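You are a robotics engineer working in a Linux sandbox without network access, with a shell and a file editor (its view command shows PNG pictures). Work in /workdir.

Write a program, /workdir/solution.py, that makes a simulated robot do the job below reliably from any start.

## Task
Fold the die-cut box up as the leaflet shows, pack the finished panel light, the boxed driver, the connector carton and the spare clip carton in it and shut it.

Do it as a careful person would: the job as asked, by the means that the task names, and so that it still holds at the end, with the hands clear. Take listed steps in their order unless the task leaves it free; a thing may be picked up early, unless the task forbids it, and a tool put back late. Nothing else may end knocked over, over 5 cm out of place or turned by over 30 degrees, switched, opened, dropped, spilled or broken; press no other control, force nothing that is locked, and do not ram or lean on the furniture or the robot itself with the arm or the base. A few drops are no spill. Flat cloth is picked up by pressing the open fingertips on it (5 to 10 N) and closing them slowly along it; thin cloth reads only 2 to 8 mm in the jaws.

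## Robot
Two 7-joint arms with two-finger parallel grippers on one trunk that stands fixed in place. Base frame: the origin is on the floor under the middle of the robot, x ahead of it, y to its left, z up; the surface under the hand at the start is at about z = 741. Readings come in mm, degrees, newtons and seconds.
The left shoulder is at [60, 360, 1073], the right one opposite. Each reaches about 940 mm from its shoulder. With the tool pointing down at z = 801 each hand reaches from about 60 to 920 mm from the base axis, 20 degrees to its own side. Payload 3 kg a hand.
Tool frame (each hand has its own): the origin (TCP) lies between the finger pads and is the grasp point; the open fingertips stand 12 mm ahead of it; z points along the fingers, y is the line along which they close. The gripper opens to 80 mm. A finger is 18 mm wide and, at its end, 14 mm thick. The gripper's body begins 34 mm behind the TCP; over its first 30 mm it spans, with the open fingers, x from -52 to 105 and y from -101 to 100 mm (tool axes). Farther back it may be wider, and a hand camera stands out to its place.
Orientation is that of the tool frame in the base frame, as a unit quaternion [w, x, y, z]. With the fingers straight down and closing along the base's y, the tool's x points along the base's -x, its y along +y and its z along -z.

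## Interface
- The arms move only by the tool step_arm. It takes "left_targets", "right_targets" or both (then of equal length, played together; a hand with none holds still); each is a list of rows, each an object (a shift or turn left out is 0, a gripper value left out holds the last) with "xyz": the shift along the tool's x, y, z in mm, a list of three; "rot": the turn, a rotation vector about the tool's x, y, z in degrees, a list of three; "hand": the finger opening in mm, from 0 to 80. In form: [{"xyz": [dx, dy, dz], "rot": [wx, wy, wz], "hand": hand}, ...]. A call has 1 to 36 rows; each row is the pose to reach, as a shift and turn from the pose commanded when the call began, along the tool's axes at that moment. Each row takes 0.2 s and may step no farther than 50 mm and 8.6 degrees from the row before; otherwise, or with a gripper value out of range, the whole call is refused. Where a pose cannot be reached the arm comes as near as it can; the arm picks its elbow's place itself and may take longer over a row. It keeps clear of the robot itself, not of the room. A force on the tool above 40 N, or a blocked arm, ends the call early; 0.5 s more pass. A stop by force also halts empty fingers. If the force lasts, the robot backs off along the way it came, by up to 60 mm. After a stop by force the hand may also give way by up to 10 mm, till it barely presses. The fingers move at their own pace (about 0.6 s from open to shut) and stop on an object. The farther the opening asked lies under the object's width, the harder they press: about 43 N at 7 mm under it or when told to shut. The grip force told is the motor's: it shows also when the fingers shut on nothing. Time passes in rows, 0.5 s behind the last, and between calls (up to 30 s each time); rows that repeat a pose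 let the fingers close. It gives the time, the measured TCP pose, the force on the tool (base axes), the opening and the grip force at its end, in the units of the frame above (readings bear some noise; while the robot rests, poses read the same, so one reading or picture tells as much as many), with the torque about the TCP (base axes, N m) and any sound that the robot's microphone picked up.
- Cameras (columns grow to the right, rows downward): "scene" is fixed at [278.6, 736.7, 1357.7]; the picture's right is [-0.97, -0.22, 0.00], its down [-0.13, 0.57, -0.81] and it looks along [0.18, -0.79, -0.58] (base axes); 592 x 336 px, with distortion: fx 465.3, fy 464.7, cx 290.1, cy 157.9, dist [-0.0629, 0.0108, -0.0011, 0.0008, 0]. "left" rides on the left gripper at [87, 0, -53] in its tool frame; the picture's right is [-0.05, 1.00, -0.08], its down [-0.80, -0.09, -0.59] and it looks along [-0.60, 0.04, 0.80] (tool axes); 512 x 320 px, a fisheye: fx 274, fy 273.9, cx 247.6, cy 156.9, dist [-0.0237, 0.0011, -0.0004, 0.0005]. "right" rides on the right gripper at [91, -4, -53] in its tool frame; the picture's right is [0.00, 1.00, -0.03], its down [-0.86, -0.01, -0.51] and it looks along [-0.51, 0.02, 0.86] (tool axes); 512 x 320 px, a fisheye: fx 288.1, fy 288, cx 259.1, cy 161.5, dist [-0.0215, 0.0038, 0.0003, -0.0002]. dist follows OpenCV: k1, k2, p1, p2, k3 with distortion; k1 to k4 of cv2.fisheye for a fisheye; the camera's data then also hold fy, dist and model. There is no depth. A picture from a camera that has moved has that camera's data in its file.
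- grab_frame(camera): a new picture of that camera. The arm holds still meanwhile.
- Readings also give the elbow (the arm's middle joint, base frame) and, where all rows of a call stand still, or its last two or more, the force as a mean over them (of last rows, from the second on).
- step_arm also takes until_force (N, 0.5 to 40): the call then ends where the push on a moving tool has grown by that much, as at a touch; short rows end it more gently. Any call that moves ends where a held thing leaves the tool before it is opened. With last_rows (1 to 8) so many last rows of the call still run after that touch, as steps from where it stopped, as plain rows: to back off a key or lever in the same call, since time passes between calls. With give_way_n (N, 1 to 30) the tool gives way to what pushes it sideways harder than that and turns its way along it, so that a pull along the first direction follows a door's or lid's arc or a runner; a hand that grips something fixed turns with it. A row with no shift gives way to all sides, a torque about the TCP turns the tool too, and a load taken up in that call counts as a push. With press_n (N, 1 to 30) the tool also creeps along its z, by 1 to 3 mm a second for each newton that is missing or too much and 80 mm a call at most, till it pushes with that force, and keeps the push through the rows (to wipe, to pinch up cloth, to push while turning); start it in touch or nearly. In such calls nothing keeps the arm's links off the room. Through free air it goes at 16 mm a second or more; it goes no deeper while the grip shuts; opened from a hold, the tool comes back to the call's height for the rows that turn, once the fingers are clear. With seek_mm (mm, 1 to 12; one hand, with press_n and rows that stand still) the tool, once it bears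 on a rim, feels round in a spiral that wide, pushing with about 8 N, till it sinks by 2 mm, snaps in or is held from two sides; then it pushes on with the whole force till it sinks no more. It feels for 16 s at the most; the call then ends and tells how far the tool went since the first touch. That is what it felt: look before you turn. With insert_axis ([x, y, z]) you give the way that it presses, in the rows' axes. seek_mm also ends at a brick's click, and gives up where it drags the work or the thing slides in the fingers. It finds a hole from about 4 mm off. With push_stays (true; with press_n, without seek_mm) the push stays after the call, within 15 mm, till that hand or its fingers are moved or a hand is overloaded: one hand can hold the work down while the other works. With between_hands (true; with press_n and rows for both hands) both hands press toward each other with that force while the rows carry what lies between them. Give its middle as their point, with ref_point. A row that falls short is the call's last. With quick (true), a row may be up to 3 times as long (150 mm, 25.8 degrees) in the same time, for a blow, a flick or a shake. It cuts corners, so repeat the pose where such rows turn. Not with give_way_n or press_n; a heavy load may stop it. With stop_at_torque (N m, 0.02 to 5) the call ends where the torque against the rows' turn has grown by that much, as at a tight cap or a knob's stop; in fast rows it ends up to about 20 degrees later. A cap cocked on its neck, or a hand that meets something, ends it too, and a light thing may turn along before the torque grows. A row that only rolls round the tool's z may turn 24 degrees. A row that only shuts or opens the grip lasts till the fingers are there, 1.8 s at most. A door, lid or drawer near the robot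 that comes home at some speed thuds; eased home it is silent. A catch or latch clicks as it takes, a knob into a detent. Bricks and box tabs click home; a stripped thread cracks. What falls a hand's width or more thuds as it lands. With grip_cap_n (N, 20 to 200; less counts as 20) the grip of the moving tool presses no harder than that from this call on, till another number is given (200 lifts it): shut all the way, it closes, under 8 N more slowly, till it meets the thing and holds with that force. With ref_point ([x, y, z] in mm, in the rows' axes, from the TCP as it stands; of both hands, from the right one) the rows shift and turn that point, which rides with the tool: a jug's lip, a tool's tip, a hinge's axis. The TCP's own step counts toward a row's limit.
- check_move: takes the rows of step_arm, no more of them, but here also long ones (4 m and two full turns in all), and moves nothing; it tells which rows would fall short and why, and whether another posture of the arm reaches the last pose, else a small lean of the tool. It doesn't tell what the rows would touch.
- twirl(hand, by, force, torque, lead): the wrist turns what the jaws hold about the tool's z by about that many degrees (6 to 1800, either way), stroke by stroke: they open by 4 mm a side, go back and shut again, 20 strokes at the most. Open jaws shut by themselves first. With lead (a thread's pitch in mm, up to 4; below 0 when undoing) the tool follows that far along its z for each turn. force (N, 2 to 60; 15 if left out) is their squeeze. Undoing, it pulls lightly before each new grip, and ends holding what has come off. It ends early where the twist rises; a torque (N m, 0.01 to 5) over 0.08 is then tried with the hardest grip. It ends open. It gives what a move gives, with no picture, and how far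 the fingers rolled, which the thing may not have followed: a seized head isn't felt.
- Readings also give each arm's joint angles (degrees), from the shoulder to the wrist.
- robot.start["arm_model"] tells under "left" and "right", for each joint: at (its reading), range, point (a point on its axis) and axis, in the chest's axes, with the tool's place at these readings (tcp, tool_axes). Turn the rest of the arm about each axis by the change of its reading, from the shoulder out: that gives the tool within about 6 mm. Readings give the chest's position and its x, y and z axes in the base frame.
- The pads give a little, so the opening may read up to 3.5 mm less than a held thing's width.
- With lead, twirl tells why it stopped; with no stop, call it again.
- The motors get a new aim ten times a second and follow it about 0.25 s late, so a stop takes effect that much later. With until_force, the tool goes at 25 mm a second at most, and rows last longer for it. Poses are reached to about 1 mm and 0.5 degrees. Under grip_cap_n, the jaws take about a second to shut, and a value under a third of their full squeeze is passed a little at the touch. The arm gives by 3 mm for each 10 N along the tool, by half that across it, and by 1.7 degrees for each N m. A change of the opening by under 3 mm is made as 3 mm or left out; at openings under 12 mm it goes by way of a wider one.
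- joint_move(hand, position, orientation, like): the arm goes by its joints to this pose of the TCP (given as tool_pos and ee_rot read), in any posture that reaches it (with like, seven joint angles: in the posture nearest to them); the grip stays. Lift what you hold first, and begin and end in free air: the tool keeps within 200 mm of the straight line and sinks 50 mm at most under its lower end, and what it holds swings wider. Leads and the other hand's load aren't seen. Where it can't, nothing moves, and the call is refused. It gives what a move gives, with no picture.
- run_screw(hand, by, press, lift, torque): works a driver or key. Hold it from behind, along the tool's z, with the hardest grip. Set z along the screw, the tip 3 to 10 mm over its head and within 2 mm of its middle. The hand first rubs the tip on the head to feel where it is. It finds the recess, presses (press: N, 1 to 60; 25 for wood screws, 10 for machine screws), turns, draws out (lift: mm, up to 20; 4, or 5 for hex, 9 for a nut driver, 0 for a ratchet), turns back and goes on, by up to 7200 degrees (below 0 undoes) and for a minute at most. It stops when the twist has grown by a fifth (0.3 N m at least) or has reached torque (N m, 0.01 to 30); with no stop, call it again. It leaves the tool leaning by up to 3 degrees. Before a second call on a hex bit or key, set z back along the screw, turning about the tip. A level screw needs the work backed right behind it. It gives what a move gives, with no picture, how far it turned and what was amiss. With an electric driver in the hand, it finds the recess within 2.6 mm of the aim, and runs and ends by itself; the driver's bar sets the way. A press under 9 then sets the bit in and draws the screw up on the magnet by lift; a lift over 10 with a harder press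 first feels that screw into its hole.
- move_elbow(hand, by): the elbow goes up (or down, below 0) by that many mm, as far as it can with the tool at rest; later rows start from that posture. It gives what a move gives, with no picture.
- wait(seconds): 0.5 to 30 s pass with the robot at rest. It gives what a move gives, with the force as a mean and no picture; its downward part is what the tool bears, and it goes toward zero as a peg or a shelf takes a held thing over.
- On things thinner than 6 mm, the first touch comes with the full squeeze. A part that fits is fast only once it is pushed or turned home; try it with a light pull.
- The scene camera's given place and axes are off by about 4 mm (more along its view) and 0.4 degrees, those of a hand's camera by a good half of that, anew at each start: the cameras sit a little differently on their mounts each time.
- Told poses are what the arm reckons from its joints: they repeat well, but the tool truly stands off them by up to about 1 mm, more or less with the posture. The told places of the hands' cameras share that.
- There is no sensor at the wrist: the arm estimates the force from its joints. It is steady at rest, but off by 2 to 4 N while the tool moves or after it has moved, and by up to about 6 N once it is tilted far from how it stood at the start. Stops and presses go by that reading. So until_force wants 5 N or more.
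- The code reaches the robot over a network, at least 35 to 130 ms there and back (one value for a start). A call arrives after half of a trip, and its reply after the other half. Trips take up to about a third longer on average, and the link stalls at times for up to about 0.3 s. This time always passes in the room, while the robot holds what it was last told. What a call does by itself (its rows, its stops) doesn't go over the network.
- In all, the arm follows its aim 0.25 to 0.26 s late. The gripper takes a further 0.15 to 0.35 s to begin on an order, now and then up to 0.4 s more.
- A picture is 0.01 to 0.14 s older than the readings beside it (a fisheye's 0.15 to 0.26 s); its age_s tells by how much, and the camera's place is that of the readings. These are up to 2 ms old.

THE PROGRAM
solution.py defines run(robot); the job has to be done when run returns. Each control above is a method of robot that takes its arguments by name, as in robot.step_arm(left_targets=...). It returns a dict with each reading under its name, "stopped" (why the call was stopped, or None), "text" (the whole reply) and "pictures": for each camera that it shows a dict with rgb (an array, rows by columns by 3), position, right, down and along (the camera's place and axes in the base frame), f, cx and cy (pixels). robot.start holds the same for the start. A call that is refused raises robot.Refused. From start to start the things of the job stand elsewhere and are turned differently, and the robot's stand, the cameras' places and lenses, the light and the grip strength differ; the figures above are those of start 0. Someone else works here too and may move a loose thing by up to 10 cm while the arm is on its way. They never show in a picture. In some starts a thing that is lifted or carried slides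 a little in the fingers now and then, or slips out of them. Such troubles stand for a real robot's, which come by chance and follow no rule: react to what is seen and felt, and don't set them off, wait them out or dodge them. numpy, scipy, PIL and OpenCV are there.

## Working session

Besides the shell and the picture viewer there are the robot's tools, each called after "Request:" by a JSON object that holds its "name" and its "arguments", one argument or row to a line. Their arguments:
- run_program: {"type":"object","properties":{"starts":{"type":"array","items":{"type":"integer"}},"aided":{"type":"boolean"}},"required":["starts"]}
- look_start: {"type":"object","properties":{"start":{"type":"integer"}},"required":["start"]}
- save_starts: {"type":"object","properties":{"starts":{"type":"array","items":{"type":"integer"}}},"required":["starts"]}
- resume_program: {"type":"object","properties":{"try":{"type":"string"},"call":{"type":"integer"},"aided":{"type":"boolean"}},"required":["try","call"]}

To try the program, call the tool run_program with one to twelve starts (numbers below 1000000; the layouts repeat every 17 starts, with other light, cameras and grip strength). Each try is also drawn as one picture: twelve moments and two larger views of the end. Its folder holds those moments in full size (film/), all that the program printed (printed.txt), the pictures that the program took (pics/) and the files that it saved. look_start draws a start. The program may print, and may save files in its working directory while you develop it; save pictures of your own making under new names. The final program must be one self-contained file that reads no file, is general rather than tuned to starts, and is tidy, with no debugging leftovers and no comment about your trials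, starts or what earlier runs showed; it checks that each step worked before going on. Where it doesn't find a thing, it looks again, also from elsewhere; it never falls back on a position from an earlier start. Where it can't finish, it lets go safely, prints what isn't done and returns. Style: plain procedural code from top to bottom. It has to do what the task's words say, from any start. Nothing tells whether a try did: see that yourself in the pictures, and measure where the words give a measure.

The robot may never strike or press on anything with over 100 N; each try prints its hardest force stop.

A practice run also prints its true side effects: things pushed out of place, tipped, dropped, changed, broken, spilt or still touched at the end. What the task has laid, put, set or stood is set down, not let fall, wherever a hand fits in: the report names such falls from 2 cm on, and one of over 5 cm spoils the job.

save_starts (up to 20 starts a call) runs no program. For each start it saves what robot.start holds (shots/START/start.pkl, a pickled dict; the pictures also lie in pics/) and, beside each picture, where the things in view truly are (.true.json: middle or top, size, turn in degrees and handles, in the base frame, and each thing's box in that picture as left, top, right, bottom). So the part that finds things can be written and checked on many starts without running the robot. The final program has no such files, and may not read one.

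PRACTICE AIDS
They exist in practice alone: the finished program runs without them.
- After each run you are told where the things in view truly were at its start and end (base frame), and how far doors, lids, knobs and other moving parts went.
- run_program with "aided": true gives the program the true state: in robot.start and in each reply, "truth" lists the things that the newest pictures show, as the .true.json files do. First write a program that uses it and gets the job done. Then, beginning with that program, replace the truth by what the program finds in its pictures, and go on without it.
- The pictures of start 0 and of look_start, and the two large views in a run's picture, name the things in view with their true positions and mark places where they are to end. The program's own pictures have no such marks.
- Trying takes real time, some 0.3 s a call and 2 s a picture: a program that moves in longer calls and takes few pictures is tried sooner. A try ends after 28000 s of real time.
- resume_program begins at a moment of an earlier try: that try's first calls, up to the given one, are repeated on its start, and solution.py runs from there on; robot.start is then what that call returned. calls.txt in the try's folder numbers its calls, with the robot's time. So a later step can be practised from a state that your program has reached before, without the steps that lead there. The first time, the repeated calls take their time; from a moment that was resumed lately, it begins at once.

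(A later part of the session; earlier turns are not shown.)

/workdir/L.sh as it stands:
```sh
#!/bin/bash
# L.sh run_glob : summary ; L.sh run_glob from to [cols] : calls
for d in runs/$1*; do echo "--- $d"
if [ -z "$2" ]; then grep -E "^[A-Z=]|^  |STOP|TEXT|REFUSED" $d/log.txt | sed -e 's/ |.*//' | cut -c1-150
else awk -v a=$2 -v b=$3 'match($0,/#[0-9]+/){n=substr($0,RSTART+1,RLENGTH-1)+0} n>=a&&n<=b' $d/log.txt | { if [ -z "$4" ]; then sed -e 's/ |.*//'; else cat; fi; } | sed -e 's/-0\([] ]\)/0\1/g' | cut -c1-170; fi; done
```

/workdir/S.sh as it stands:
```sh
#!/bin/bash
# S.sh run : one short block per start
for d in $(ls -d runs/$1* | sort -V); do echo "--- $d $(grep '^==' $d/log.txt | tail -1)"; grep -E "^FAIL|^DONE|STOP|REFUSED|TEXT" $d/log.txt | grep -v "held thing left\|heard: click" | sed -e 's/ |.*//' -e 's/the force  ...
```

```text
truly, at the end (base frame, mm): die-cut box middle [593.0, 11.0, 739.0], turned 180.0 degrees; finished panel light middle [618.0, 3.0, 759.0], turned -180.0 degrees; die-cut box inside top [593.0, 9.0, 741.0], turned 180.0 degrees; boxed driver middle [508.0, -38.0, 752.0], turned -84.0 degrees; connector carton middle [509.0, 69.0, 751.0], turned -1.0 degrees; spare clip carton middle [508.0, 23.0, 751.0], turned -1.0 degrees; die-cut box lid flap middle [592.0, -31.0, 960.0], turned to 6.9 degrees (shut 90.0, open 0.0); die-cut box lid middle [592.0, -84.0, 859.0], turned to 72.9 degrees (shut 90.0, open 0.0); die-cut box left lid wing middle [708.0, -65.0, 853.0], turned to 86.7 degrees (shut 90.0, open 0.0); die-cut box right lid wing middle [476.0, -63.0, 853.0], turned to 86.9 degrees (shut 90.0, open 0.0); die-cut box back wall middle [592.0, -106.0, 758.0], turned to 43.3 degrees (shut 90.0, open 0.0); die-cut box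 left back ear middle [683.0, -80.0, 766.0], turned to 98.1 degrees (shut 90.0, open 0.0); die-cut box right back ear middle [501.0, -77.0, 766.0], turned to 100.5 degrees (shut 90.0, open 0.0); die-cut box wall top middle [594.0, 106.0, 793.0], turned to 83.3 degrees (shut 90.0, open 0.0); die-cut box left side middle [713.0, 10.0, 766.0], turned to 88.8 degrees (shut 90.0, open 0.0); die-cut box right side middle [473.0, 12.0, 766.0], turned to 89.7 degrees (shut 90.0, open 0.0)
truly, parts that move: die-cut box right side turns from 90 (shut) to 0 (open) degrees: 0 at the start, 0 to 144 on the way, 89.7 at the end; spring clip turns from 0 (shut) to 140 (open) degrees: -0 at the start, -0 to -0 on the way, -0 at the end; die-cut box right back ear turns from 90 (shut) to 0 (open) degrees: 0 at the start, -19.7 to 167.7 on the way, 100.5 at the end; die-cut box right front ear turns from 90 (shut) to 0 (open) degrees: 0 at the start, -19.7 to 167.8 on the way, 89.6 at the end; die-cut box back wall turns from 90 (shut) to 0 (open) degrees: -0 at the start, -0.3 to 54.7 on the way, 43.3 at the end; spring clip turns from 0 (shut) to 140 (open) degrees: -0 at the start, -0 to -0 on the way, -0 at the end; die-cut box front wall turns from 90 (shut) to 0 (open) degrees: -0 at the start, -0 to 91.1 on the way, 89.5 at the end; die-cut box right lid wing turns from 90 (shut) to 0 (open) degrees: 0 at the start, -0.2 to 165.6 on the way, 86.9 at the end

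start 7: the program ran to its end; ended at 742 s after 378 calls; force stops 2, the hardest at 40 N; side effects: pz box roll is still touched; picture: runs/077_start7/film.png
truly, at the start (base frame, mm): die-cut box middle [545.0, 85.0, 738.0], turned -161.0 degrees; finished panel light middle [536.0, 384.0, 825.0], turned 6.0 degrees; die-cut box inside top [545.0, 84.0, 740.0], turned -161.0 degrees; boxed driver middle [865.0, -284.0, 748.0], turned -160.0 degrees; connector carton middle [652.0, -403.0, 747.0], turned -48.0 degrees; spare clip carton middle [490.0, -290.0, 747.0], turned 127.0 degrees; spring clip middle [464.0, 370.0, 825.0], turned to -0.0 degrees (shut 0.0, open 140.0); die-cut box front wall middle [503.0, 202.0, 738.0], turned to -0.0 degrees (shut 90.0, open 0.0); die-cut box wall top middle [493.0, 231.0, 738.0], turned to -0.0 degrees (shut 90.0, open 0.0); die-cut box inner wall middle [483.0, 258.0, 738.0], turned to -0.0 degrees (shut 90.0, open 0.0); spring clip middle [609.0, 385.0, 825.0], turned to -0.0 degrees (shut 0.0, open 140.0); die-cut box right lid wing middle [499.0, -193.0, 738.0], turned to 0.0 degrees (shut 90.0, open 0.0); die-cut box right front ear middle [366.0, 153.0, 738.0], turned to -0.0 degrees (shut 90.0, open 0.0); die-cut box left front ear middle [641.0, 250.0, 738.0], turned to 0.0 degrees (shut 90.0, open 0.0); die-cut box right side middle [407.0, 37.0, 738.0], turned to 0.0 degrees (shut 90.0, open 0.0); die-cut box left side middle [682.0, 134.0, 738.0], turned to 0.0 degrees (shut 90.0, open 0.0)
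truly, at the end (base frame, mm): die-cut box middle [506.0, 2.0, 738.0], turned 174.0 degrees; finished panel light middle [536.0, 384.0, 825.0], turned 6.0 degrees; die-cut box inside top [506.0, 0.0, 740.0], turned 174.0 degrees; boxed driver middle [865.0, -284.0, 748.0], turned -160.0 degrees; connector carton middle [691.0, -444.0, 747.0], turned -48.0 degrees; spare clip carton middle [493.0, -532.0, 747.0], turned 127.0 degrees; die-cut box front wall middle [516.0, 99.0, 765.0], turned to 89.5 degrees (shut 90.0, open 0.0); die-cut box inner wall middle [515.0, 92.0, 766.0], turned to 97.0 degrees (shut 90.0, open 0.0); die-cut box wall top middle [516.0, 96.0, 792.0], turned to 82.2 degrees (shut 90.0, open 0.0); die-cut box right front ear middle [426.0, 105.0, 766.0], turned to 89.6 degrees (shut 90.0, open 0.0); die-cut box right side middle [387.0, 14.0, 765.0], turned to 88.8 degrees (shut 90.0, open 0.0); die-cut box left side middle [626.0, -10.0, 765.0], turned to 88.8 degrees (shut 90.0, open 0.0); die-cut box left back ear middle [587.0, -100.0, 766.0], turned to 90.6 degrees (shut 90.0, open 0.0); die-cut box right back ear middle [407.0, -83.0, 766.0], turned to 89.7 degrees (shut 90.0, open 0.0); die-cut box back wall middle [494.0, -122.0, 738.0], turned to -0.0 degrees (shut 90.0, open 0.0); die-cut box lid middle [482.0, -240.0, 738.0], turned to 0.0 degrees (shut 90.0, open 0.0)
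truly, parts that move: spring clip turns from 0 (shut) to 140 (open) degrees: -0 at the start, -0 to -0 on the way, -0 at the end; die-cut box front wall turns from 90 (shut) to 0 (open) degrees: -0 at the start, -0 to 91.4 on the way, 89.5 at the end; die-cut box wall top turns from 90 (shut) to 0 (open) degrees: -0 at the start, -0 to 97.4 on the way, 82.2 at the end; die-cut box inner wall turns from 90 (shut) to 0 (open) degrees: -0 at the start, -7.7 to 109.8 on the way, 97 at the end; spring clip turns from 0 (shut) to 140 (open) degrees: -0 at the start, -0 to -0 on the way, -0 at the end; die-cut box right lid wing turns from 90 (shut) to 0 (open) degrees: 0 at the start, 0 to 0 on the way, 0 at the end; die-cut box right front ear turns from 90 (shut) to 0 (open) degrees: -0 at the start, -20.3 to 167.5 on the way, 89.6 at the end; die-cut box left front ear turns from 90 (shut) to 0 (open) degrees: 0 at the start, -22.1 to 167.9 on the way, 89.6 at the end

start 8: the program ran to its end; ended at 1281 s after 656 calls; force stops 0; side effects: pz box lid is still touched; pz box flap is still touched; picture: runs/077_start8/film.png
truly, at the start (base frame, mm): die-cut box middle [607.0, 23.0, 746.0], turned 169.0 degrees; finished panel light middle [624.0, 336.0, 833.0], turned 0.0 degrees; die-cut box inside top [606.0, 21.0, 747.0], turned 169.0 degrees; boxed driver middle [572.0, -496.0, 755.0], turned -91.0 degrees; connector carton middle [840.0, -404.0, 754.0], turned 8.0 degrees; spare clip carton middle [561.0, -387.0, 754.0], turned 99.0 degrees; die-cut box right front ear middle [486.0, 171.0, 746.0], turned to 0.0 degrees (shut 90.0, open 0.0); spring clip middle [551.0, 330.0, 833.0], turned to -0.0 degrees (shut 0.0, open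 140.0); die-cut box right side middle [463.0, 50.0, 746.0], turned to 0.0 degrees (shut 90.0, open 0.0); die-cut box front wall middle [630.0, 145.0, 746.0], turned to -0.0 degrees (shut 90.0, open 0.0); die-cut box wall top middle [635.0, 175.0, 746.0], turned to -0.0 degrees (shut 90.0, open 0.0); die-cut box inner wall middle [641.0, 203.0, 746.0], turned to -0.0 degrees (shut 90.0, open 0.0); spring clip middle [696.0, 330.0, 833.0], turned to -0.0 degrees (shut 0.0, open 140.0); die-cut box right back ear middle [440.0, -71.0, 746.0], turned to 0.0 degrees (shut 90.0, open 0.0); die-cut box back wall middle [584.0, -99.0, 746.0], turned to -0.0 degrees (shut 90.0, open 0.0); die-cut box lid flap middle [540.0, -329.0, 746.0], turned to 0.0 degrees (shut 90.0, open 0.0)
truly, at the end (base frame, mm): die-cut box middle [559.0, 14.0, 746.0], turned -179.0 degrees; finished panel light middle [585.0, 6.0, 765.0], turned -179.0 degrees; boxed driver middle [473.0, -39.0, 758.0], turned -88.0 degrees; connector carton middle [473.0, 70.0, 757.0], turned 1.0 degrees; spare clip carton middle [473.0, 25.0, 757.0], turned 1.0 degrees; die-cut box lid flap middle [560.0, -26.0, 969.0], turned to 1.2 degrees (shut 90.0, open 0.0); die-cut box lid middle [560.0, -79.0, 867.0], turned to 70.3 degrees (shut 90.0, open 0.0); die-cut box right lid wing middle [444.0, -60.0, 861.0], turned to 87.5 degrees (shut 90.0, open 0.0); die-cut box left lid wing middle [676.0, -57.0, 861.0], turned to 87.7 degrees (shut 90.0, open 0.0); die-cut box back wall middle [561.0, -102.0, 765.0], turned to 46.5 degrees (shut 90.0, open 0.0); die-cut box right back ear middle [470.0, -80.0, 772.0], turned to 92.3 degrees (shut 90.0, open 0.0); die-cut box left back ear middle [651.0, -79.0, 773.0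], turned to 90.7 degrees (shut 90.0, open 0.0); die-cut box wall top middle [558.0, 108.0, 799.0], turned to 83.6 degrees (shut 90.0, open 0.0); die-cut box right side middle [440.0, 12.0, 773.0], turned to 90.1 degrees (shut 90.0, open 0.0); die-cut box left side middle [679.0, 15.0, 773.0], turned to 88.9 degrees (shut 90.0, open 0.0); die-cut box inner wall middle [558.0, 104.0, 774.0], turned to 95.6 degrees (shut 90.0, open 0.0)
truly, parts that move: die-cut box right front ear turns from 90 (shut) to 0 (open) degrees: 0 at the start, -21.9 to 167.2 on the way, 89.6 at the end; spring clip turns from 0 (shut) to 140 (open) degrees: -0 at the start, -0 to -0 on the way, -0 at the end; die-cut box right side turns from 90 (shut) to 0 (open) degrees: 0 at the start, -0.1 to 144.8 on the way, 90.1 at the end; die-cut box front wall turns from 90 (shut) to 0 (open) degrees: -0 at the start, -0 to 90.7 on the way, 89.5 at the end; die-cut box wall top turns from 90 (shut) to 0 (open) degrees: -0 at the start, -0 to 97.6 on the way, 83.6 at the end; die-cut box inner wall turns from 90 (shut) to 0 (open) degrees: -0 at the start, -8.7 to 109.7 on the way, 95.6 at the end; spring clip turns from 0 (shut) to 140 (open) degrees: -0 at the start, -0 to -0 on the way, -0 at the end; die-cut box right back ear turns from 90 (shut) to 0 (open) degrees: 0 at the start, -21.8 to 168.6 on the way, 92.3 at the end

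start 14: the program ran to its end; ended at 1234 s after 622 calls; force stops 0; side effects: pz box flap is still touched; pz box right side is still touched; picture: runs/077_start14/film.png
truly, at the start (base frame, mm): die-cut box middle [679.0, -60.0, 748.0], turned 178.0 degrees; finished panel light middle [672.0, 352.0, 835.0], turned 1.0 degrees; die-cut box inside top [679.0, -62.0, 750.0], turned 178.0 degrees; boxed driver middle [908.0, -394.0, 758.0], turned -175.0 degrees; connector carton middle [882.0, -334.0, 757.0], turned 29.0 degrees; spare clip carton middle [660.0, -492.0, 757.0], turned 32.0 degrees; die-cut box right front ear middle [538.0, 68.0, 748.0], turned to -0.0 degrees (shut 90.0, open 0.0); die-cut box right side middle [533.0, -55.0, 748.0], turned to 0.0 degrees (shut 90.0, open 0.0); die-cut box right lid wing middle [535.0, -302.0, 748.0], turned to 0.0 degrees (shut 90.0, open 0.0); die-cut box front wall middle [683.0, 64.0, 748.0], turned to -0.0 degrees (shut 90.0, open 0.0); die-cut box wall top middle [685.0, 94.0, 748.0], turned to -0.0 degrees (shut 90.0, open 0.0); die-cut box inner wall middle [686.0, 123.0, 748.0], turned to -0.0 degrees (shut 90.0, open 0.0); spring clip middle [599.0, 345.0, 835.0], turned to -0.0 degrees (shut 0.0, open 140.0); die-cut box lid flap middle [667.0, -418.0, 748.0], turned to 0.0 degrees (shut 90.0, open 0.0); die-cut box right back ear middle [529.0, -179.0, 748.0], turned to 0.0 degrees (shut 90.0, open 0.0); die-cut box lid middle [671.0, -303.0, 748.0], turned to 0.0 degrees (shut 90.0, open 0.0)
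truly, at the end (base frame, mm): die-cut box middle [611.0, 4.0, 748.0], turned -179.0 degrees; finished panel light middle [638.0, -6.0, 767.0], turned -179.0 degrees; boxed driver middle [526.0, -56.0, 761.0], turned 91.0 degrees; connector carton middle [524.0, 67.0, 760.0], turned 2.0 degrees; spare clip carton middle [525.0, 14.0, 760.0], turned 1.0 degrees; die-cut box lid flap middle [616.0, -340.0, 788.0], turned to 62.2 degrees (shut 90.0, open 0.0); die-cut box right side middle [492.0, 2.0, 775.0], turned to 90.1 degrees (shut 90.0, open 0.0); die-cut box lid middle [615.0, -239.0, 761.0], turned to -3.3 degrees (shut 90.0, open 0.0); spring clip middle [566.0, -7.0, 762.0], turned to -0.0 degrees (shut 0.0, open 140.0); die-cut box inner wall middle [610.0, 94.0, 776.0], turned to 93.4 degrees (shut 90.0, open 0.0); die-cut box wall top middle [610.0, 98.0, 801.0], turned to 85.8 degrees (shut 90.0, open 0.0); die-cut box front wall middle [610.0, 102.0, 775.0], turned to 89.5 degrees (shut 90.0, open 0.0); die-cut box right lid wing middle [500.0, -243.0, 782.0], turned to 89.5 degrees (shut 90.0, open 0.0); die-cut box left lid wing middle [731.0, -239.0, 782.0], turned to 87.9 degrees (shut 90.0, open 0.0); die-cut box right back ear middle [523.0, -94.0, 775.0], turned to 86.6 degrees (shut 90.0, open 0.0); die-cut box back wall middle [613.0, -120.0, 752.0], turned to 7.2 degrees (shut 90.0, open 0.0)
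truly, parts that move: die-cut box right front ear turns from 90 (shut) to 0 (open) degrees: -0 at the start, -21.6 to 169 on the way, 89.6 at the end; die-cut box right side turns from 90 (shut) to 0 (open) degrees: 0 at the start, 0 to 144.7 on the way, 90.1 at the end; die-cut box right lid wing turns from 90 (shut) to 0 (open) degrees: 0 at the start, -1.4 to 166.9 on the way, 89.5 at the end; die-cut box front wall turns from 90 (shut) to 0 (open) degrees: -0 at the start, -0 to 91.1 on the way, 89.5 at the end; die-cut box wall top turns from 90 (shut) to 0 (open) degrees: -0 at the start, -0 to 97.5 on the way, 85.8 at the end; die-cut box inner wall turns from 90 (shut) to 0 (open) degrees: -0 at the start, -8.8 to 109.8 on the way, 93.4 at the end; spring clip turns from 0 (shut) to 140 (open) degrees: -0 at the start, -0 to -0 on the way, -0 at the end; die-cut box lid flap turns from 90 (shut) to 0 (open) degrees: 0 at the start, -1 to 73.7 on the way, 62.2 at the end

start 15: the program ran to its end; ended at 1246 s after 632 calls; force stops 1, the hardest at 41 N; side effects: pz box lid is still touched; pz box flap is still touched; picture: runs/077_start15/film.png
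truly, at the start (base frame, mm): die-cut box middle [572.0, -99.0, 741.0], turned -179.0 degrees; finished panel light middle [630.0, 195.0, 828.0], turned -3.0 degrees; die-cut box inside top [572.0, -101.0, 743.0], turned -179.0 degrees; boxed driver middle [501.0, -583.0, 751.0], turned -101.0 degrees; connector carton middle [890.0, -531.0, 750.0], turned -8.0 degrees; spare clip carton middle [730.0, -548.0, 750.0], turned 178.0 degrees; spring clip middle [702.0, 186.0, 828.0], turned to -0.0 degrees (shut 0.0, open 140.0); die-cut box left front ear middle [715.0, 27.0, 741.0], turned to -0.0 degrees (shut 90.0, open 0.0); die-cut box front wall middle [569.0, 25.0, 741.0], turned to -0.0 degrees (shut 90.0, open 0.0); die-cut box wall top middle [569.0, 55.0, 741.0], turned to -0.0 degrees (shut 90.0, open 0.0); spring clip middle [557.0, 193.0, 828.0], turned to -0.0 degrees (shut 0.0, open 140.0); die-cut box left side middle [718.0, -97.0, 741.0], turned to 0.0 degrees (shut 90.0, open 0.0); die-cut box inner wall middle [568.0, 84.0, 741.0], turned to -0.0 degrees (shut 90.0, open 0.0); die-cut box left back ear middle [720.0, -220.0, 741.0], turned to 0.0 degrees (shut 90.0, open 0.0); die-cut box right front ear middle [423.0, 22.0, 741.0], turned to 0.0 degrees (shut 90.0, open 0.0); die-cut box back wall middle [574.0, -224.0, 741.0], turned to -0.0 degrees (shut 90.0, open 0.0)
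truly, at the end (base frame, mm): die-cut box middle [559.0, -93.0, 741.0], turned 179.0 degrees; finished panel light middle [582.0, -104.0, 761.0], turned -180.0 degrees; boxed driver middle [474.0, -146.0, 754.0], turned -88.0 degrees; spare clip carton middle [477.0, -81.0, 753.0], turned 179.0 degrees; die-cut box lid flap middle [558.0, -140.0, 961.0], turned to 14.5 degrees (shut 90.0, open 0.0); die-cut box lid middle [557.0, -193.0, 860.0], turned to 74.7 degrees (shut 90.0, open 0.0); die-cut box left lid wing middle [673.0, -174.0, 854.0], turned to 88.0 degrees (shut 90.0, open 0.0); die-cut box right lid wing middle [442.0, -170.0, 854.0], turned to 87.4 degrees (shut 90.0, open 0.0); die-cut box back wall middle [557.0, -211.0, 758.0], turned to 40.0 degrees (shut 90.0, open 0.0); die-cut box left back ear middle [648.0, -186.0, 768.0], turned to 95.8 degrees (shut 90.0, open 0.0); die-cut box right back ear middle [467.0, -183.0, 768.0], turned to 94.9 degrees (shut 90.0, open 0.0); die-cut box wall top middle [560.0, 1.0, 795.0], turned to 87.3 degrees (shut 90.0, open 0.0); die-cut box left side middle [679.0, -95.0, 768.0], turned to 89.1 degrees (shut 90.0, open 0.0); die-cut box right side middle [439.0, -91.0, 768.0], turned to 89.8 degrees (shut 90.0, open 0.0); die-cut box front wall middle [560.0, 5.0, 768.0], turned to 89.5 degrees (shut 90.0, open 0.0); box leaflet middle [964.0, -143.0, 872.0], turned -87.0 degrees
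truly, parts that move: spring clip turns from 0 (shut) to 140 (open) degrees: -0 at the start, -0 to -0 on the way, -0 at the end; die-cut box left front ear turns from 90 (shut) to 0 (open) degrees: -0 at the start, -21.4 to 169.6 on the way, 89.6 at the end; die-cut box front wall turns from 90 (shut) to 0 (open) degrees: -0 at the start, -0 to 90.8 on the way, 89.5 at the end; die-cut box wall top turns from 90 (shut) to 0 (open) degrees: -0 at the start, -0 to 97.4 on the way, 87.3 at the end; spring clip turns from 0 (shut) to 140 (open) degrees: -0 at the start, -0 to -0 on the way, -0 at the end; die-cut box left side turns from 90 (shut) to 0 (open) degrees: 0 at the start, 0 to 144.6 on the way, 89.1 at the end; die-cut box inner wall turns from 90 (shut) to 0 (open) degrees: -0 at the start, -8.8 to 109.9 on the way, 91.9 at the end; die-cut box left back ear turns from 90 (shut) to 0 (open) degrees: 0 at the start, -21.4 to 167.7 on the way, 95.8 at the end
```

```bash
cd /workdir; ./S.sh 077 4
```

```text
--- runs/077_start0 == #380 lock_front t=743 real=989
 #392 lock_fron l [-0.4 93.3 22.9] e[-1 -1 -82] F[-1 2 3] w36.1/2.8 o[-1 -1 -0] STOP in row 3 (left hand):  47 N 
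FAIL Stuck('the left hand met something') travel:149 < lock_front:1187 < fold_front:1199 < rest:1628
--- runs/077_start1 == #622 hook_under 185.2 t=1243 real=1764
FAIL Stuck('the finger did not get under the lid') hook_under:1256 < shut_lid:1467 < rest:1628
--- runs/077_start2 == #79 check_cameras t=154 real=169
 #82 check_cam l [85.6 96.3 234.0] e[-4 36 -1] F[-2 -1 1] w79.8/0.1 o[1 -1 2] STOP in row 15 (right hand):  45 N 
FAIL Stuck('the left hand met something') travel:149 < check_cameras:935 < rest:1628
--- runs/077_start3 == #655 hook_under 185.2 t=1291 real=1836
FAIL Stuck('the finger did not get under the lid') hook_under:1256 < shut_lid:1467 < rest:1628
--- runs/077_start4 == #650 hook_under 185.2 t=1284 real=1802
FAIL Stuck('the wings and the flap do not go in') shut_lid:1473 < rest:1628
--- runs/077_start6 == #653 hook_under 185.2 t=1289 real=1805
 #531 slide_lam l [25.5 -45.0 50.5] e[-0 20 -4] F[0 3 1] w4.5/0.1 o[-2 -2 -2] STOP in row 10 (left hand):  40 N 
FAIL Stuck('the wings and the flap do not go in') shut_lid:1473 < rest:1628
--- runs/077_start7 == #361 lock_front t=716 real=938
 #317 touch_car r [-0.3 -38.5 17.9] e[-0 -0 13] F[-0 -3 0] w9.8/0.1 o[-0 -2 -0] STOP in row 9 (right hand):  40 N 
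 #375 lock_fron l [0.7 94.7 22.3] e[0 1 -83] F[-1 -1 1] w34.4/0.0 o[-1 -1 0] STOP in row 3 (left hand):  40 N 
FAIL Stuck('the left hand met something') travel:149 < lock_front:1187 < fold_front:1199 < rest:1628
--- runs/077_start8 == #638 hook_under 185.2 t=1246 real=1751
FAIL Stuck('the wings and the flap do not go in') shut_lid:1473 < rest:1628
--- runs/077_start14 == #616 hook_under 185.2 t=1223 real=1732
FAIL Stuck('the finger did not get under the lid') hook_under:1256 < shut_lid:1467 < rest:1628
--- runs/077_start15 == #611 hook_under 185.2 t=1206 real=1690
 #627 tuck_lid r [4.1 -39.7 222.3] e[4 -45 38] F[1 0 6] w57.1/1.4 o[0 -1 -1] STOP in row 2 (right hand):  41 N 
FAIL Stuck('the wings and the flap do not go in') shut_lid:1473 < rest:1628
```

```bash
cd /workdir
for s in 1 3 14 4 6 8 15; do echo "-- $s"; awk '/== .* raise_back/{p=1} p' runs/077_start$s/log.txt | grep -E "^LOOK|raise_back" | sed -E 's/\[[0-9 .-]+\] err/err/; s/ (fro|led|inn|fs|ns|ffe|nfe|fbe|nbe)=[0-9]+//g; s/ real.*//' | cut -c1-100 | head -9; done | head -44; ./L.sh 077_start8 637 660 | cut -c1-120
```

```text
-- 1
== #478 raise_back t=935
LOOK #487 r 0.81 err[1.4 0.5 -0.2 -0.0] bac=nan(14) nw=88 
LOOK #531 l 0.96 err[0.7 0.2 -0.2 0.4] bac=14 lid=-2 fla=60 fw=88 nw=88 
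LOOK #541 l 0.95 err[0.8 0.5 -0.2 0.1] bac=14 lid=-2 fla=60 fw=88 nw=88 
LOOK #552 lr 0.63 err[0.7 0.5 -0.2 0.2] bac=14 lid=-2 fla=57 fw=88 nw=88 
LOOK #563 l 0.85 err[1.0 0.3 -0.2 0.1] lid=-2 fla=57 fw=88 nw=88 
LOOK #584 l 0.85 err[1.3 0.4 -0.2 -0.1] lid=-2 fla=57 fw=88 nw=88 
LOOK #606 l 0.85 err[1.4 0.2 -0.2 0.0] lid=-2 fla=57 fw=88 
LOOK #619 lr 0.68 err[1.2 0.4 -0.2 0.0] bac=14(12) lid=-2 fla=57(48) fw=88 nw=88 
-- 3
== #480 raise_back t=924
LOOK #490 r 0.81 err[0.2 1.2 -0.2 -0.0] bac=14(14) nw=88 
LOOK #533 l 0.98 err[1.6 -0.3 -0.2 0.4] bac=14 lid=-2 fla=61 fw=90 nw=88 
LOOK #543 l 0.97 err[1.6 -0.8 -0.2 0.3] bac=14 lid=-2 fla=61 fw=90 nw=88 
LOOK #553 lr 0.78 err[1.8 -0.4 -0.2 0.1] bac=14 lid=-2 fla=57 fw=90 nw=88 
LOOK #578 l 0.85 err[2.4 -0.6 -0.2 0.1] bac=6 lid=-3 fla=57 fw=76 nw=88 
LOOK #607 l 0.85 err[2.2 -0.5 -0.2 0.1] lid=-3 fla=57 fw=76 nw=88 
LOOK #629 l 0.86 err[2.3 -0.5 -0.2 0.0] lid=-3 fla=57 fw=76 nw=88 
LOOK #641 lr 0.76 err[2.0 -0.3 -0.2 -0.1] bac=6(3) lid=-3 fla=57(60) fw=76 nw=88 
-- 14
== #474 raise_back t=925
LOOK #484 r 0.83 err[0.8 0.7 -0.6 -0.0] bac=nan(14) nw=90 
LOOK #527 l 0.92 err[0.8 -0.5 -0.6 0.1] bac=14 lid=-2 fla=60 fw=88 nw=90 
LOOK #537 l 0.98 err[0.8 -0.4 -0.6 0.2] bac=14 fla=60 fw=88 nw=90 
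LOOK #547 lr 0.72 err[0.8 -0.3 -0.6 0.2] bac=14 fla=57 fw=88 nw=90 
LOOK #557 l 0.86 err[1.1 -0.4 -0.6 0.3] fla=57 nw=90 
LOOK #578 l 0.86 err[1.2 -0.2 -0.6 0.3] lid=-2 fla=57 fw=88 
LOOK #600 l 0.86 err[1.4 -0.3 -0.6 0.4] lid=-2 fla=57 fw=88 nw=90 
LOOK #613 lr 0.90 err[1.9 -0.4 -0.6 0.3] bac=14(12) lid=-2 fla=57(48) fw=88 nw=90 
-- 4
== #509 raise_back t=987
LOOK #519 r 0.77 err[0.4 0.3 0.3 -0.3] bac=nan(14) nw=90 
LOOK #562 l 0.99 err[1.4 -0.9 0.3 0.3] bac=14 lid=-2 fla=61 fw=88 nw=90 
LOOK #572 l 0.99 err[1.2 -1.1 0.3 0.3] bac=14 lid=-2 fla=60 fw=88 nw=90 
LOOK #582 lr 0.75 err[1.3 -0.3 0.3 0.1] bac=14 lid=-2 fla=57 fw=88 nw=90 
LOOK #592 l 0.96 err[2.0 -0.6 0.3 0.2] lid=-2 fla=57 fw=88 nw=90 
LOOK #614 l 0.96 err[1.9 -0.6 0.3 0.2] lid=-2 fla=57 fw=88 nw=90 
LOOK #635 l 0.96 err[2.1 -0.7 0.3 0.2] lid=-2 fla=57 fw=88 nw=90 
LOOK #647 lr 0.87 err[2.4 -0.7 0.3 0.4] bac=14(12) lid=-2 fla=57(48) fw=88 nw=90 
-- 6
== #485 raise_back t=944
LOOK #495 r 0.83 err[1.2 1.3 0.1 -0.2] bac=14(14) nw=88 
LOOK #538 l 0.88 err[1.2 0.1 0.1 0.3] bac=14 lid=-2 fla=61 fw=88 nw=88 
--- runs/077_start8
 #637 hover l [-119.8 70.4 43.2] e[0 0 0] F[1 1 -1] w28.1/0.1 o[2 1 0] 
 #638 pinch_sid l [-119.9 70.5 42.4] e[0 0 -1] F[0 1 -1] w2.7/31.0 o[2 1 0] 
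== #638 hook_under 185.2 t=1246 real=1751
 #639 hook_unde r [-0.1 -340.8 171.8] e[0 0 0] F[2 1 2] w76.0/0.0 o[0 1 -1] 
 #640 hook_unde r [0.3 -338.6 76.0] e[0 0 0] F[1 1 2] w76.0/0.0 o[0 1 -1] 
 #641 hook_unde r [-0.0 -308.7 50.3] e[0 -2 1] F[2 -3 1] w76.4/0.9 o[-1 3 -1] 
 #642 hook_unde r [0.6 -306.7 49.5] e[1 -8 0] F[2 0 1] w76.0/0.4 o[-1 4 -1] touch
 #643 shut_lid r [-0.4 -47.5 245.5] e[0 0 1] F[1 0 3] w76.0/0.1 o[1 3 0] 
 #644 shut_lid r [-0.1 -39.4 221.0] e[0 -1 9] F[0 -1 18] w54.2/7.6 o[1 2 -1] 
 #645 let_side_ l [-120.6 72.6 42.3] e[-1 2 -1] F[0 1 -1] w27.7/0.1 o[0 -1 19] 
 #646 let_side_ l [-120.7 72.6 104.2] e[-1 2 -1] F[0 1 -1] w27.7/0.0 o[0 -1 18] 
 #647 stand_asi l [-120.1 135.3 124.6] e[1 0 0] F[0 1 -2] w27.7/0.0 o[0 -2 19] 
 #648 stand_asi l [-121.4 154.2 205.7] e[-1 -1 1] F[1 1 -1] w27.7/0.1 o[0 -1 18] 
 #649 stand_asi l [31.4 319.7 235.3] e[1 0 0] F[1 1 0] w80.0/0.0 o[-2 -2 19] 
 #650 tuck_lid r [1.7 -36.1 221.8] e[2 -43 37] F[2 0 7] w51.9/1.1 o[1 0 0] touch
 #651 tuck_lid r [2.0 -37.7 220.6] e[2 0 8] F[4 2 23] w53.8/7.4 o[1 0 0] 
 #652 tuck_lid r [2.1 -38.7 222.2] e[2 -44 38] F[3 -2 8] w51.9/2.9 o[0 0 -1] touch
 #653 tuck_lid r [0.4 -37.7 210.0] e[0 1 -2] F[4 0 3] w51.9/0.9 o[1 0 -1] 
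FAIL Stuck('the wings and the flap do not go in') shut_lid:1473 < rest:1628
LOOK #656 end [558 2 744 0.6] err[-1.4 -11.8 0.5 -0.1] led=84 inn=96 bac=46 lid=70 fs=89 fw=88 fbe=91 ns=90 nw=88 nbe=92
  end finished  [27 4 20] yaw -180 tilt 180
  end boxed dri [-85 -40 14] yaw -89 tilt 0
  end connector [-84 69 12] yaw 0 tilt 0
  end spare cli [-85 24 12] yaw 0 tilt 0
```

```bash
cd /workdir && ./L.sh 077_start0 380 393 | cut -c1-130; ./L.sh 077_start7 368 376 | cut -c1-130; for s in 1 3 4 6 8 14 15; do awk '/== .* lock_front/{p=1} /== .* crease_lid/{p=0} p' runs/077_start$s/log.txt | grep "lock_fron\|TEXT" | tail -5 | head -4| sed -e 's/ o\[.*//; s/lock_fron l//' | tr '\n' ' '; echo; done; ./L.sh 077_start2 62 83 x | cut -c1-150
```

```text
--- runs/077_start0
 #380 roll_fron l [1.7 88.1 45.5] e[2 0 3] F[2 2 8] w21.6/3.0 o[-2 0 0] 
== #380 lock_front t=743 real=989
 #381 lock_fron l [1.1 83.4 30.8] e[1 0 3] F[-1 4 7] w32.5/2.2 o[-1 0 -1] 
 #382 lock_fron l [0.6 87.9 29.0] e[1 -1 1] F[0 0 2] w30.2/2.1 o[-1 0 -1] 
 #383 lock_fron l [0.3 89.8 29.0] e[0 1 1] F[-1 3 4] w16.5/31.9 o[-1 0 -1] 
 #384 lock_fron l [0.1 89.5 29.1] e[0 1 1] F[0 1 1] w30.2/0.1 o[-1 -1 0] 
 #385 lock_fron l [0.1 89.6 29.2] e[0 1 1] F[0 1 1] w9.2/42.9 o[-1 -1 0] 
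 #386 lock_fron l [0.3 94.6 27.9] e[0 0 0] F[-1 -1 2] w30.2/0.7 o[-1 -1 0] 
 #387 lock_fron l [0.1 94.7 27.1] e[0 0 -1] F[0 1 2] w9.0/42.9 o[-1 -1 0] 
 #388 lock_fron l [0.1 94.7 27.1] e[0 0 -1] F[0 1 1] w9.2/22.0 o[-1 -1 0] 
 #389 lock_fron l [0.2 94.6 27.0] e[0 0 -1] F[-4 3 11] w9.2/22.1 o[-1 -1 0] 
 #390 lock_fron l [0.3 94.6 26.9] e[0 0 0] F[-7 5 19] w9.2/22.2 o[-1 -1 0] 
 #391 lock_fron l [0.3 94.6 25.6] e[0 0 -1] F[-7 7 28] w9.5/22.1 o[-1 -1 0] 
 #391 TEXT heard: click, click
 #392 lock_fron l [-0.4 93.3 22.9] e[-1 -1 -82] F[-1 2 3] w36.1/2.8 o[-1 -1 0] STOP in row 3 (left hand): the force on the tool pa
FAIL Stuck('the left hand met something') travel:149 < lock_front:1187 < fold_front:1199 < rest:1628
--- runs/077_start7
 #368 lock_fron l [-0.0 91.7 28.7] e[0 0 1] F[0 -1 0] w30.0/0.0 o[-1 -1 0] 
 #369 lock_fron l [-0.2 91.8 27.9] e[0 0 0] F[0 0 -1] w9.2/29.6 o[0 -1 0] 
 #370 lock_fron l [0.4 93.9 27.7] e[0 -1 0] F[-1 -1 -1] w30.2/0.1 o[0 -1 0] 
 #371 lock_fron l [0.4 93.9 27.7] e[0 -1 0] F[0 -1 0] w9.4/30.5 o[0 -1 0] 
 #372 lock_fron l [0.4 93.9 27.6] e[0 -1 0] F[-1 -2 -1] w9.4/19.0 o[0 -1 0] 
 #373 lock_fron l [0.5 93.9 27.4] e[0 -1 -1] F[-7 2 14] w9.4/19.0 o[0 -1 0] 
 #374 lock_fron l [0.6 93.9 27.1] e[0 0 0] F[-9 3 20] w9.4/18.8 o[0 -1 0] 
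 #374 TEXT heard: click, click
 #375 lock_fron l [0.7 94.7 22.3] e[0 1 -83] F[-1 -1 1] w34.4/0.0 o[-1 -1 0] STOP in row 3 (left hand): the force on the tool pass
FAIL Stuck('the left hand met something') travel:149 < lock_front:1187 < fold_front:1199 < rest:1628
 #360  [-0.2 93.6 28.0] e[-0 -1 0] F[-4 1 12] w9.2/22.1  #361  [-0.1 93.5 27.8] e[0 -0 -0] F[-6 1 19] w9.2/22.2  #362  [0.2 93.6 26.5] e[0 0 -1] F[-9 4 28] w9.5/22.6  #362 TEXT heard: click, click 
 #347  [-0.3 95.3 27.9] e[-0 1 -0] F[-1 1 -0] w9.5/21.6  #348  [-0.1 95.3 27.9] e[-0 1 -0] F[-6 2 10] w9.5/22.2  #349  [0.3 94.9 27.4] e[0 -0 -0] F[-7 3 18] w9.5/22.3  #349 TEXT heard: click, click 
 #380  [0.7 93.5 27.5] e[1 -1 -0] F[-6 3 12] w9.2/16.9  #381  [1.1 93.3 26.4] e[0 -0 -1] F[-7 4 20] w9.2/16.9  #382  [2.0 93.0 22.9] e[1 -0 -4] F[-7 7 28] w9.2/17.2  #382 TEXT heard: click, click 
 #356  [0.2 94.6 27.6] e[0 0 -0] F[-1 2 0] w9.3/17.5  #357  [0.5 94.4 27.6] e[0 -0 -0] F[-7 4 13] w9.3/17.9  #358  [1.0 94.1 26.1] e[1 -0 -2] F[-6 3 19] w9.3/17.8  #358 TEXT heard: click, click 
 #368  [0.1 94.6 28.1] e[0 0 0] F[2 1 -1] w9.4/19.2  #369  [0.3 94.5 27.7] e[0 0 -0] F[-4 3 12] w9.4/18.7  #370  [0.7 94.5 26.2] e[0 -0 -2] F[-5 4 20] w9.4/19.2  #370 TEXT heard: click, click 
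 #348  [0.6 95.1 27.9] e[1 1 -0] F[-3 -0 13] w9.2/21.6  #349  [0.8 94.7 27.4] e[0 -0 -0] F[-6 1 19] w9.2/21.3  #350  [1.6 95.0 25.4] e[1 0 -2] F[-7 2 26] w9.5/21.9  #350 TEXT heard: click, click 
 #330  [0.6 94.8 27.1] e[1 0 -1] F[-4 3 12] w9.4/24.3  #331  [0.6 94.7 26.8] e[0 -0 -0] F[-7 6 21] w9.4/23.7  #332  [0.9 94.6 25.8] e[0 -0 -1] F[-10 6 27] w9.4/23.9  #332 TEXT heard: click, click 
--- runs/077_start2
 #62 touch_car l [10.4 70.2 15.5] e[0 0 13] F[-1 -1 -1] w0.0/23.0 o[-1 0 2] touch | 16 22 3 150 -7 9 28
 #63 hover r [60.0 -189.9 111.6] e[0 0 -1] F[1 -1 2] w0.0/22.7 o[-1 -2 0]  | 20 22 14 125 -9 34 39
 #64 hover r [59.8 -190.0 112.8] e[0 0 0] F[0 -1 2] w0.0/22.5 o[-1 -2 -1]  | 20 21 14 125 -9 34 39
 #65 touch_car r [60.8 -189.8 27.1] e[1 0 1] F[1 0 2] w0.0/22.9 o[0 -2 -1]  | 23 33 10 123 -14 25 42
 #66 touch_car r [59.8 -190.1 15.5] e[0 0 13] F[1 0 2] w0.0/22.4 o[0 -2 -1] touch | 24 34 10 122 -14 24 42
 #67 slide_bla l [-13.0 -119.0 15.4] e[1 1 4] F[-1 6 11] w0.0/23.0 o[1 0 9]  | 35 29 5 134 -9 18 39
 #67 slide_bla r [-17.0 -383.3 15.2] e[1 1 4] F[1 0 9] w0.0/22.6 o[-1 6 11]  | 9 21 5 151 -12 8 36
 #68 slide_bla l [-13.7 -120.7 104.2] e[0 -1 -1] F[-1 -1 -1] w0.0/23.0 o[0 0 10]  | 33 15 8 136 -5 29 36
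 #69 slide_bla r [-19.1 -384.8 104.5] e[-1 0 0] F[0 0 1] w0.0/22.9 o[-1 0 -1]  | 3 3 14 155 -2 22 28
 #70 stand_asi l [-12.2 135.3 124.5] e[0 0 0] F[-1 -1 -2] w0.0/22.4 o[0 -1 1]  | 15 -5 -3 160 -1 24 4
 #71 stand_asi l [-6.6 154.6 205.4] e[1 0 0] F[0 -1 -2] w0.0/22.9 o[1 -1 1]  | 13 -18 -4 157 -2 41 2
 #72 stand_asi l [29.6 230.1 234.6] e[0 0 0] F[0 0 0] w79.8/0.2 o[1 -1 1]  | 19 -18 -23 151 -9 46 -83
 #73 stand_asi r [-18.6 -399.3 125.3] e[0 0 0] F[0 -1 0] w0.0/23.3 o[1 0 -1]  | 2 -1 13 155 1 26 24
 #74 stand_asi r [-19.2 -420.0 204.7] e[0 0 0] F[-1 -1 0] w0.0/22.1 o[1 0 0]  | 2 -14 11 154 4 41 18
 #75 stand_asi r [30.2 -229.3 234.7] e[0 1 0] F[0 -2 1] w80.1/0.1 o[-1 -1 0]  | 18 1 15 131 0 48 -60
LOOK #79 blank [423 -37 748 -9.7] err[-2.0 -1.2 0.4 -0.2]  
== #79 check_cameras t=154 real=169
 #82 check_cam l [85.6 96.3 234.0] e[-4 36 -1] F[-2 -1 1] w79.8/0.1 o[1 -1 2] STOP in row 15 (right hand): the force on the tool passed its limit at 4
LOOK #82 cal [423 -37 748 -9.7]   
  mount 0.00 0.00 0.00 0.00 0.00 0.00 / 0.00 0.00 0.00 0.00 0.00 0.00
FAIL Stuck('the left hand met something') travel:149 < check_cameras:935 < rest:1628
```

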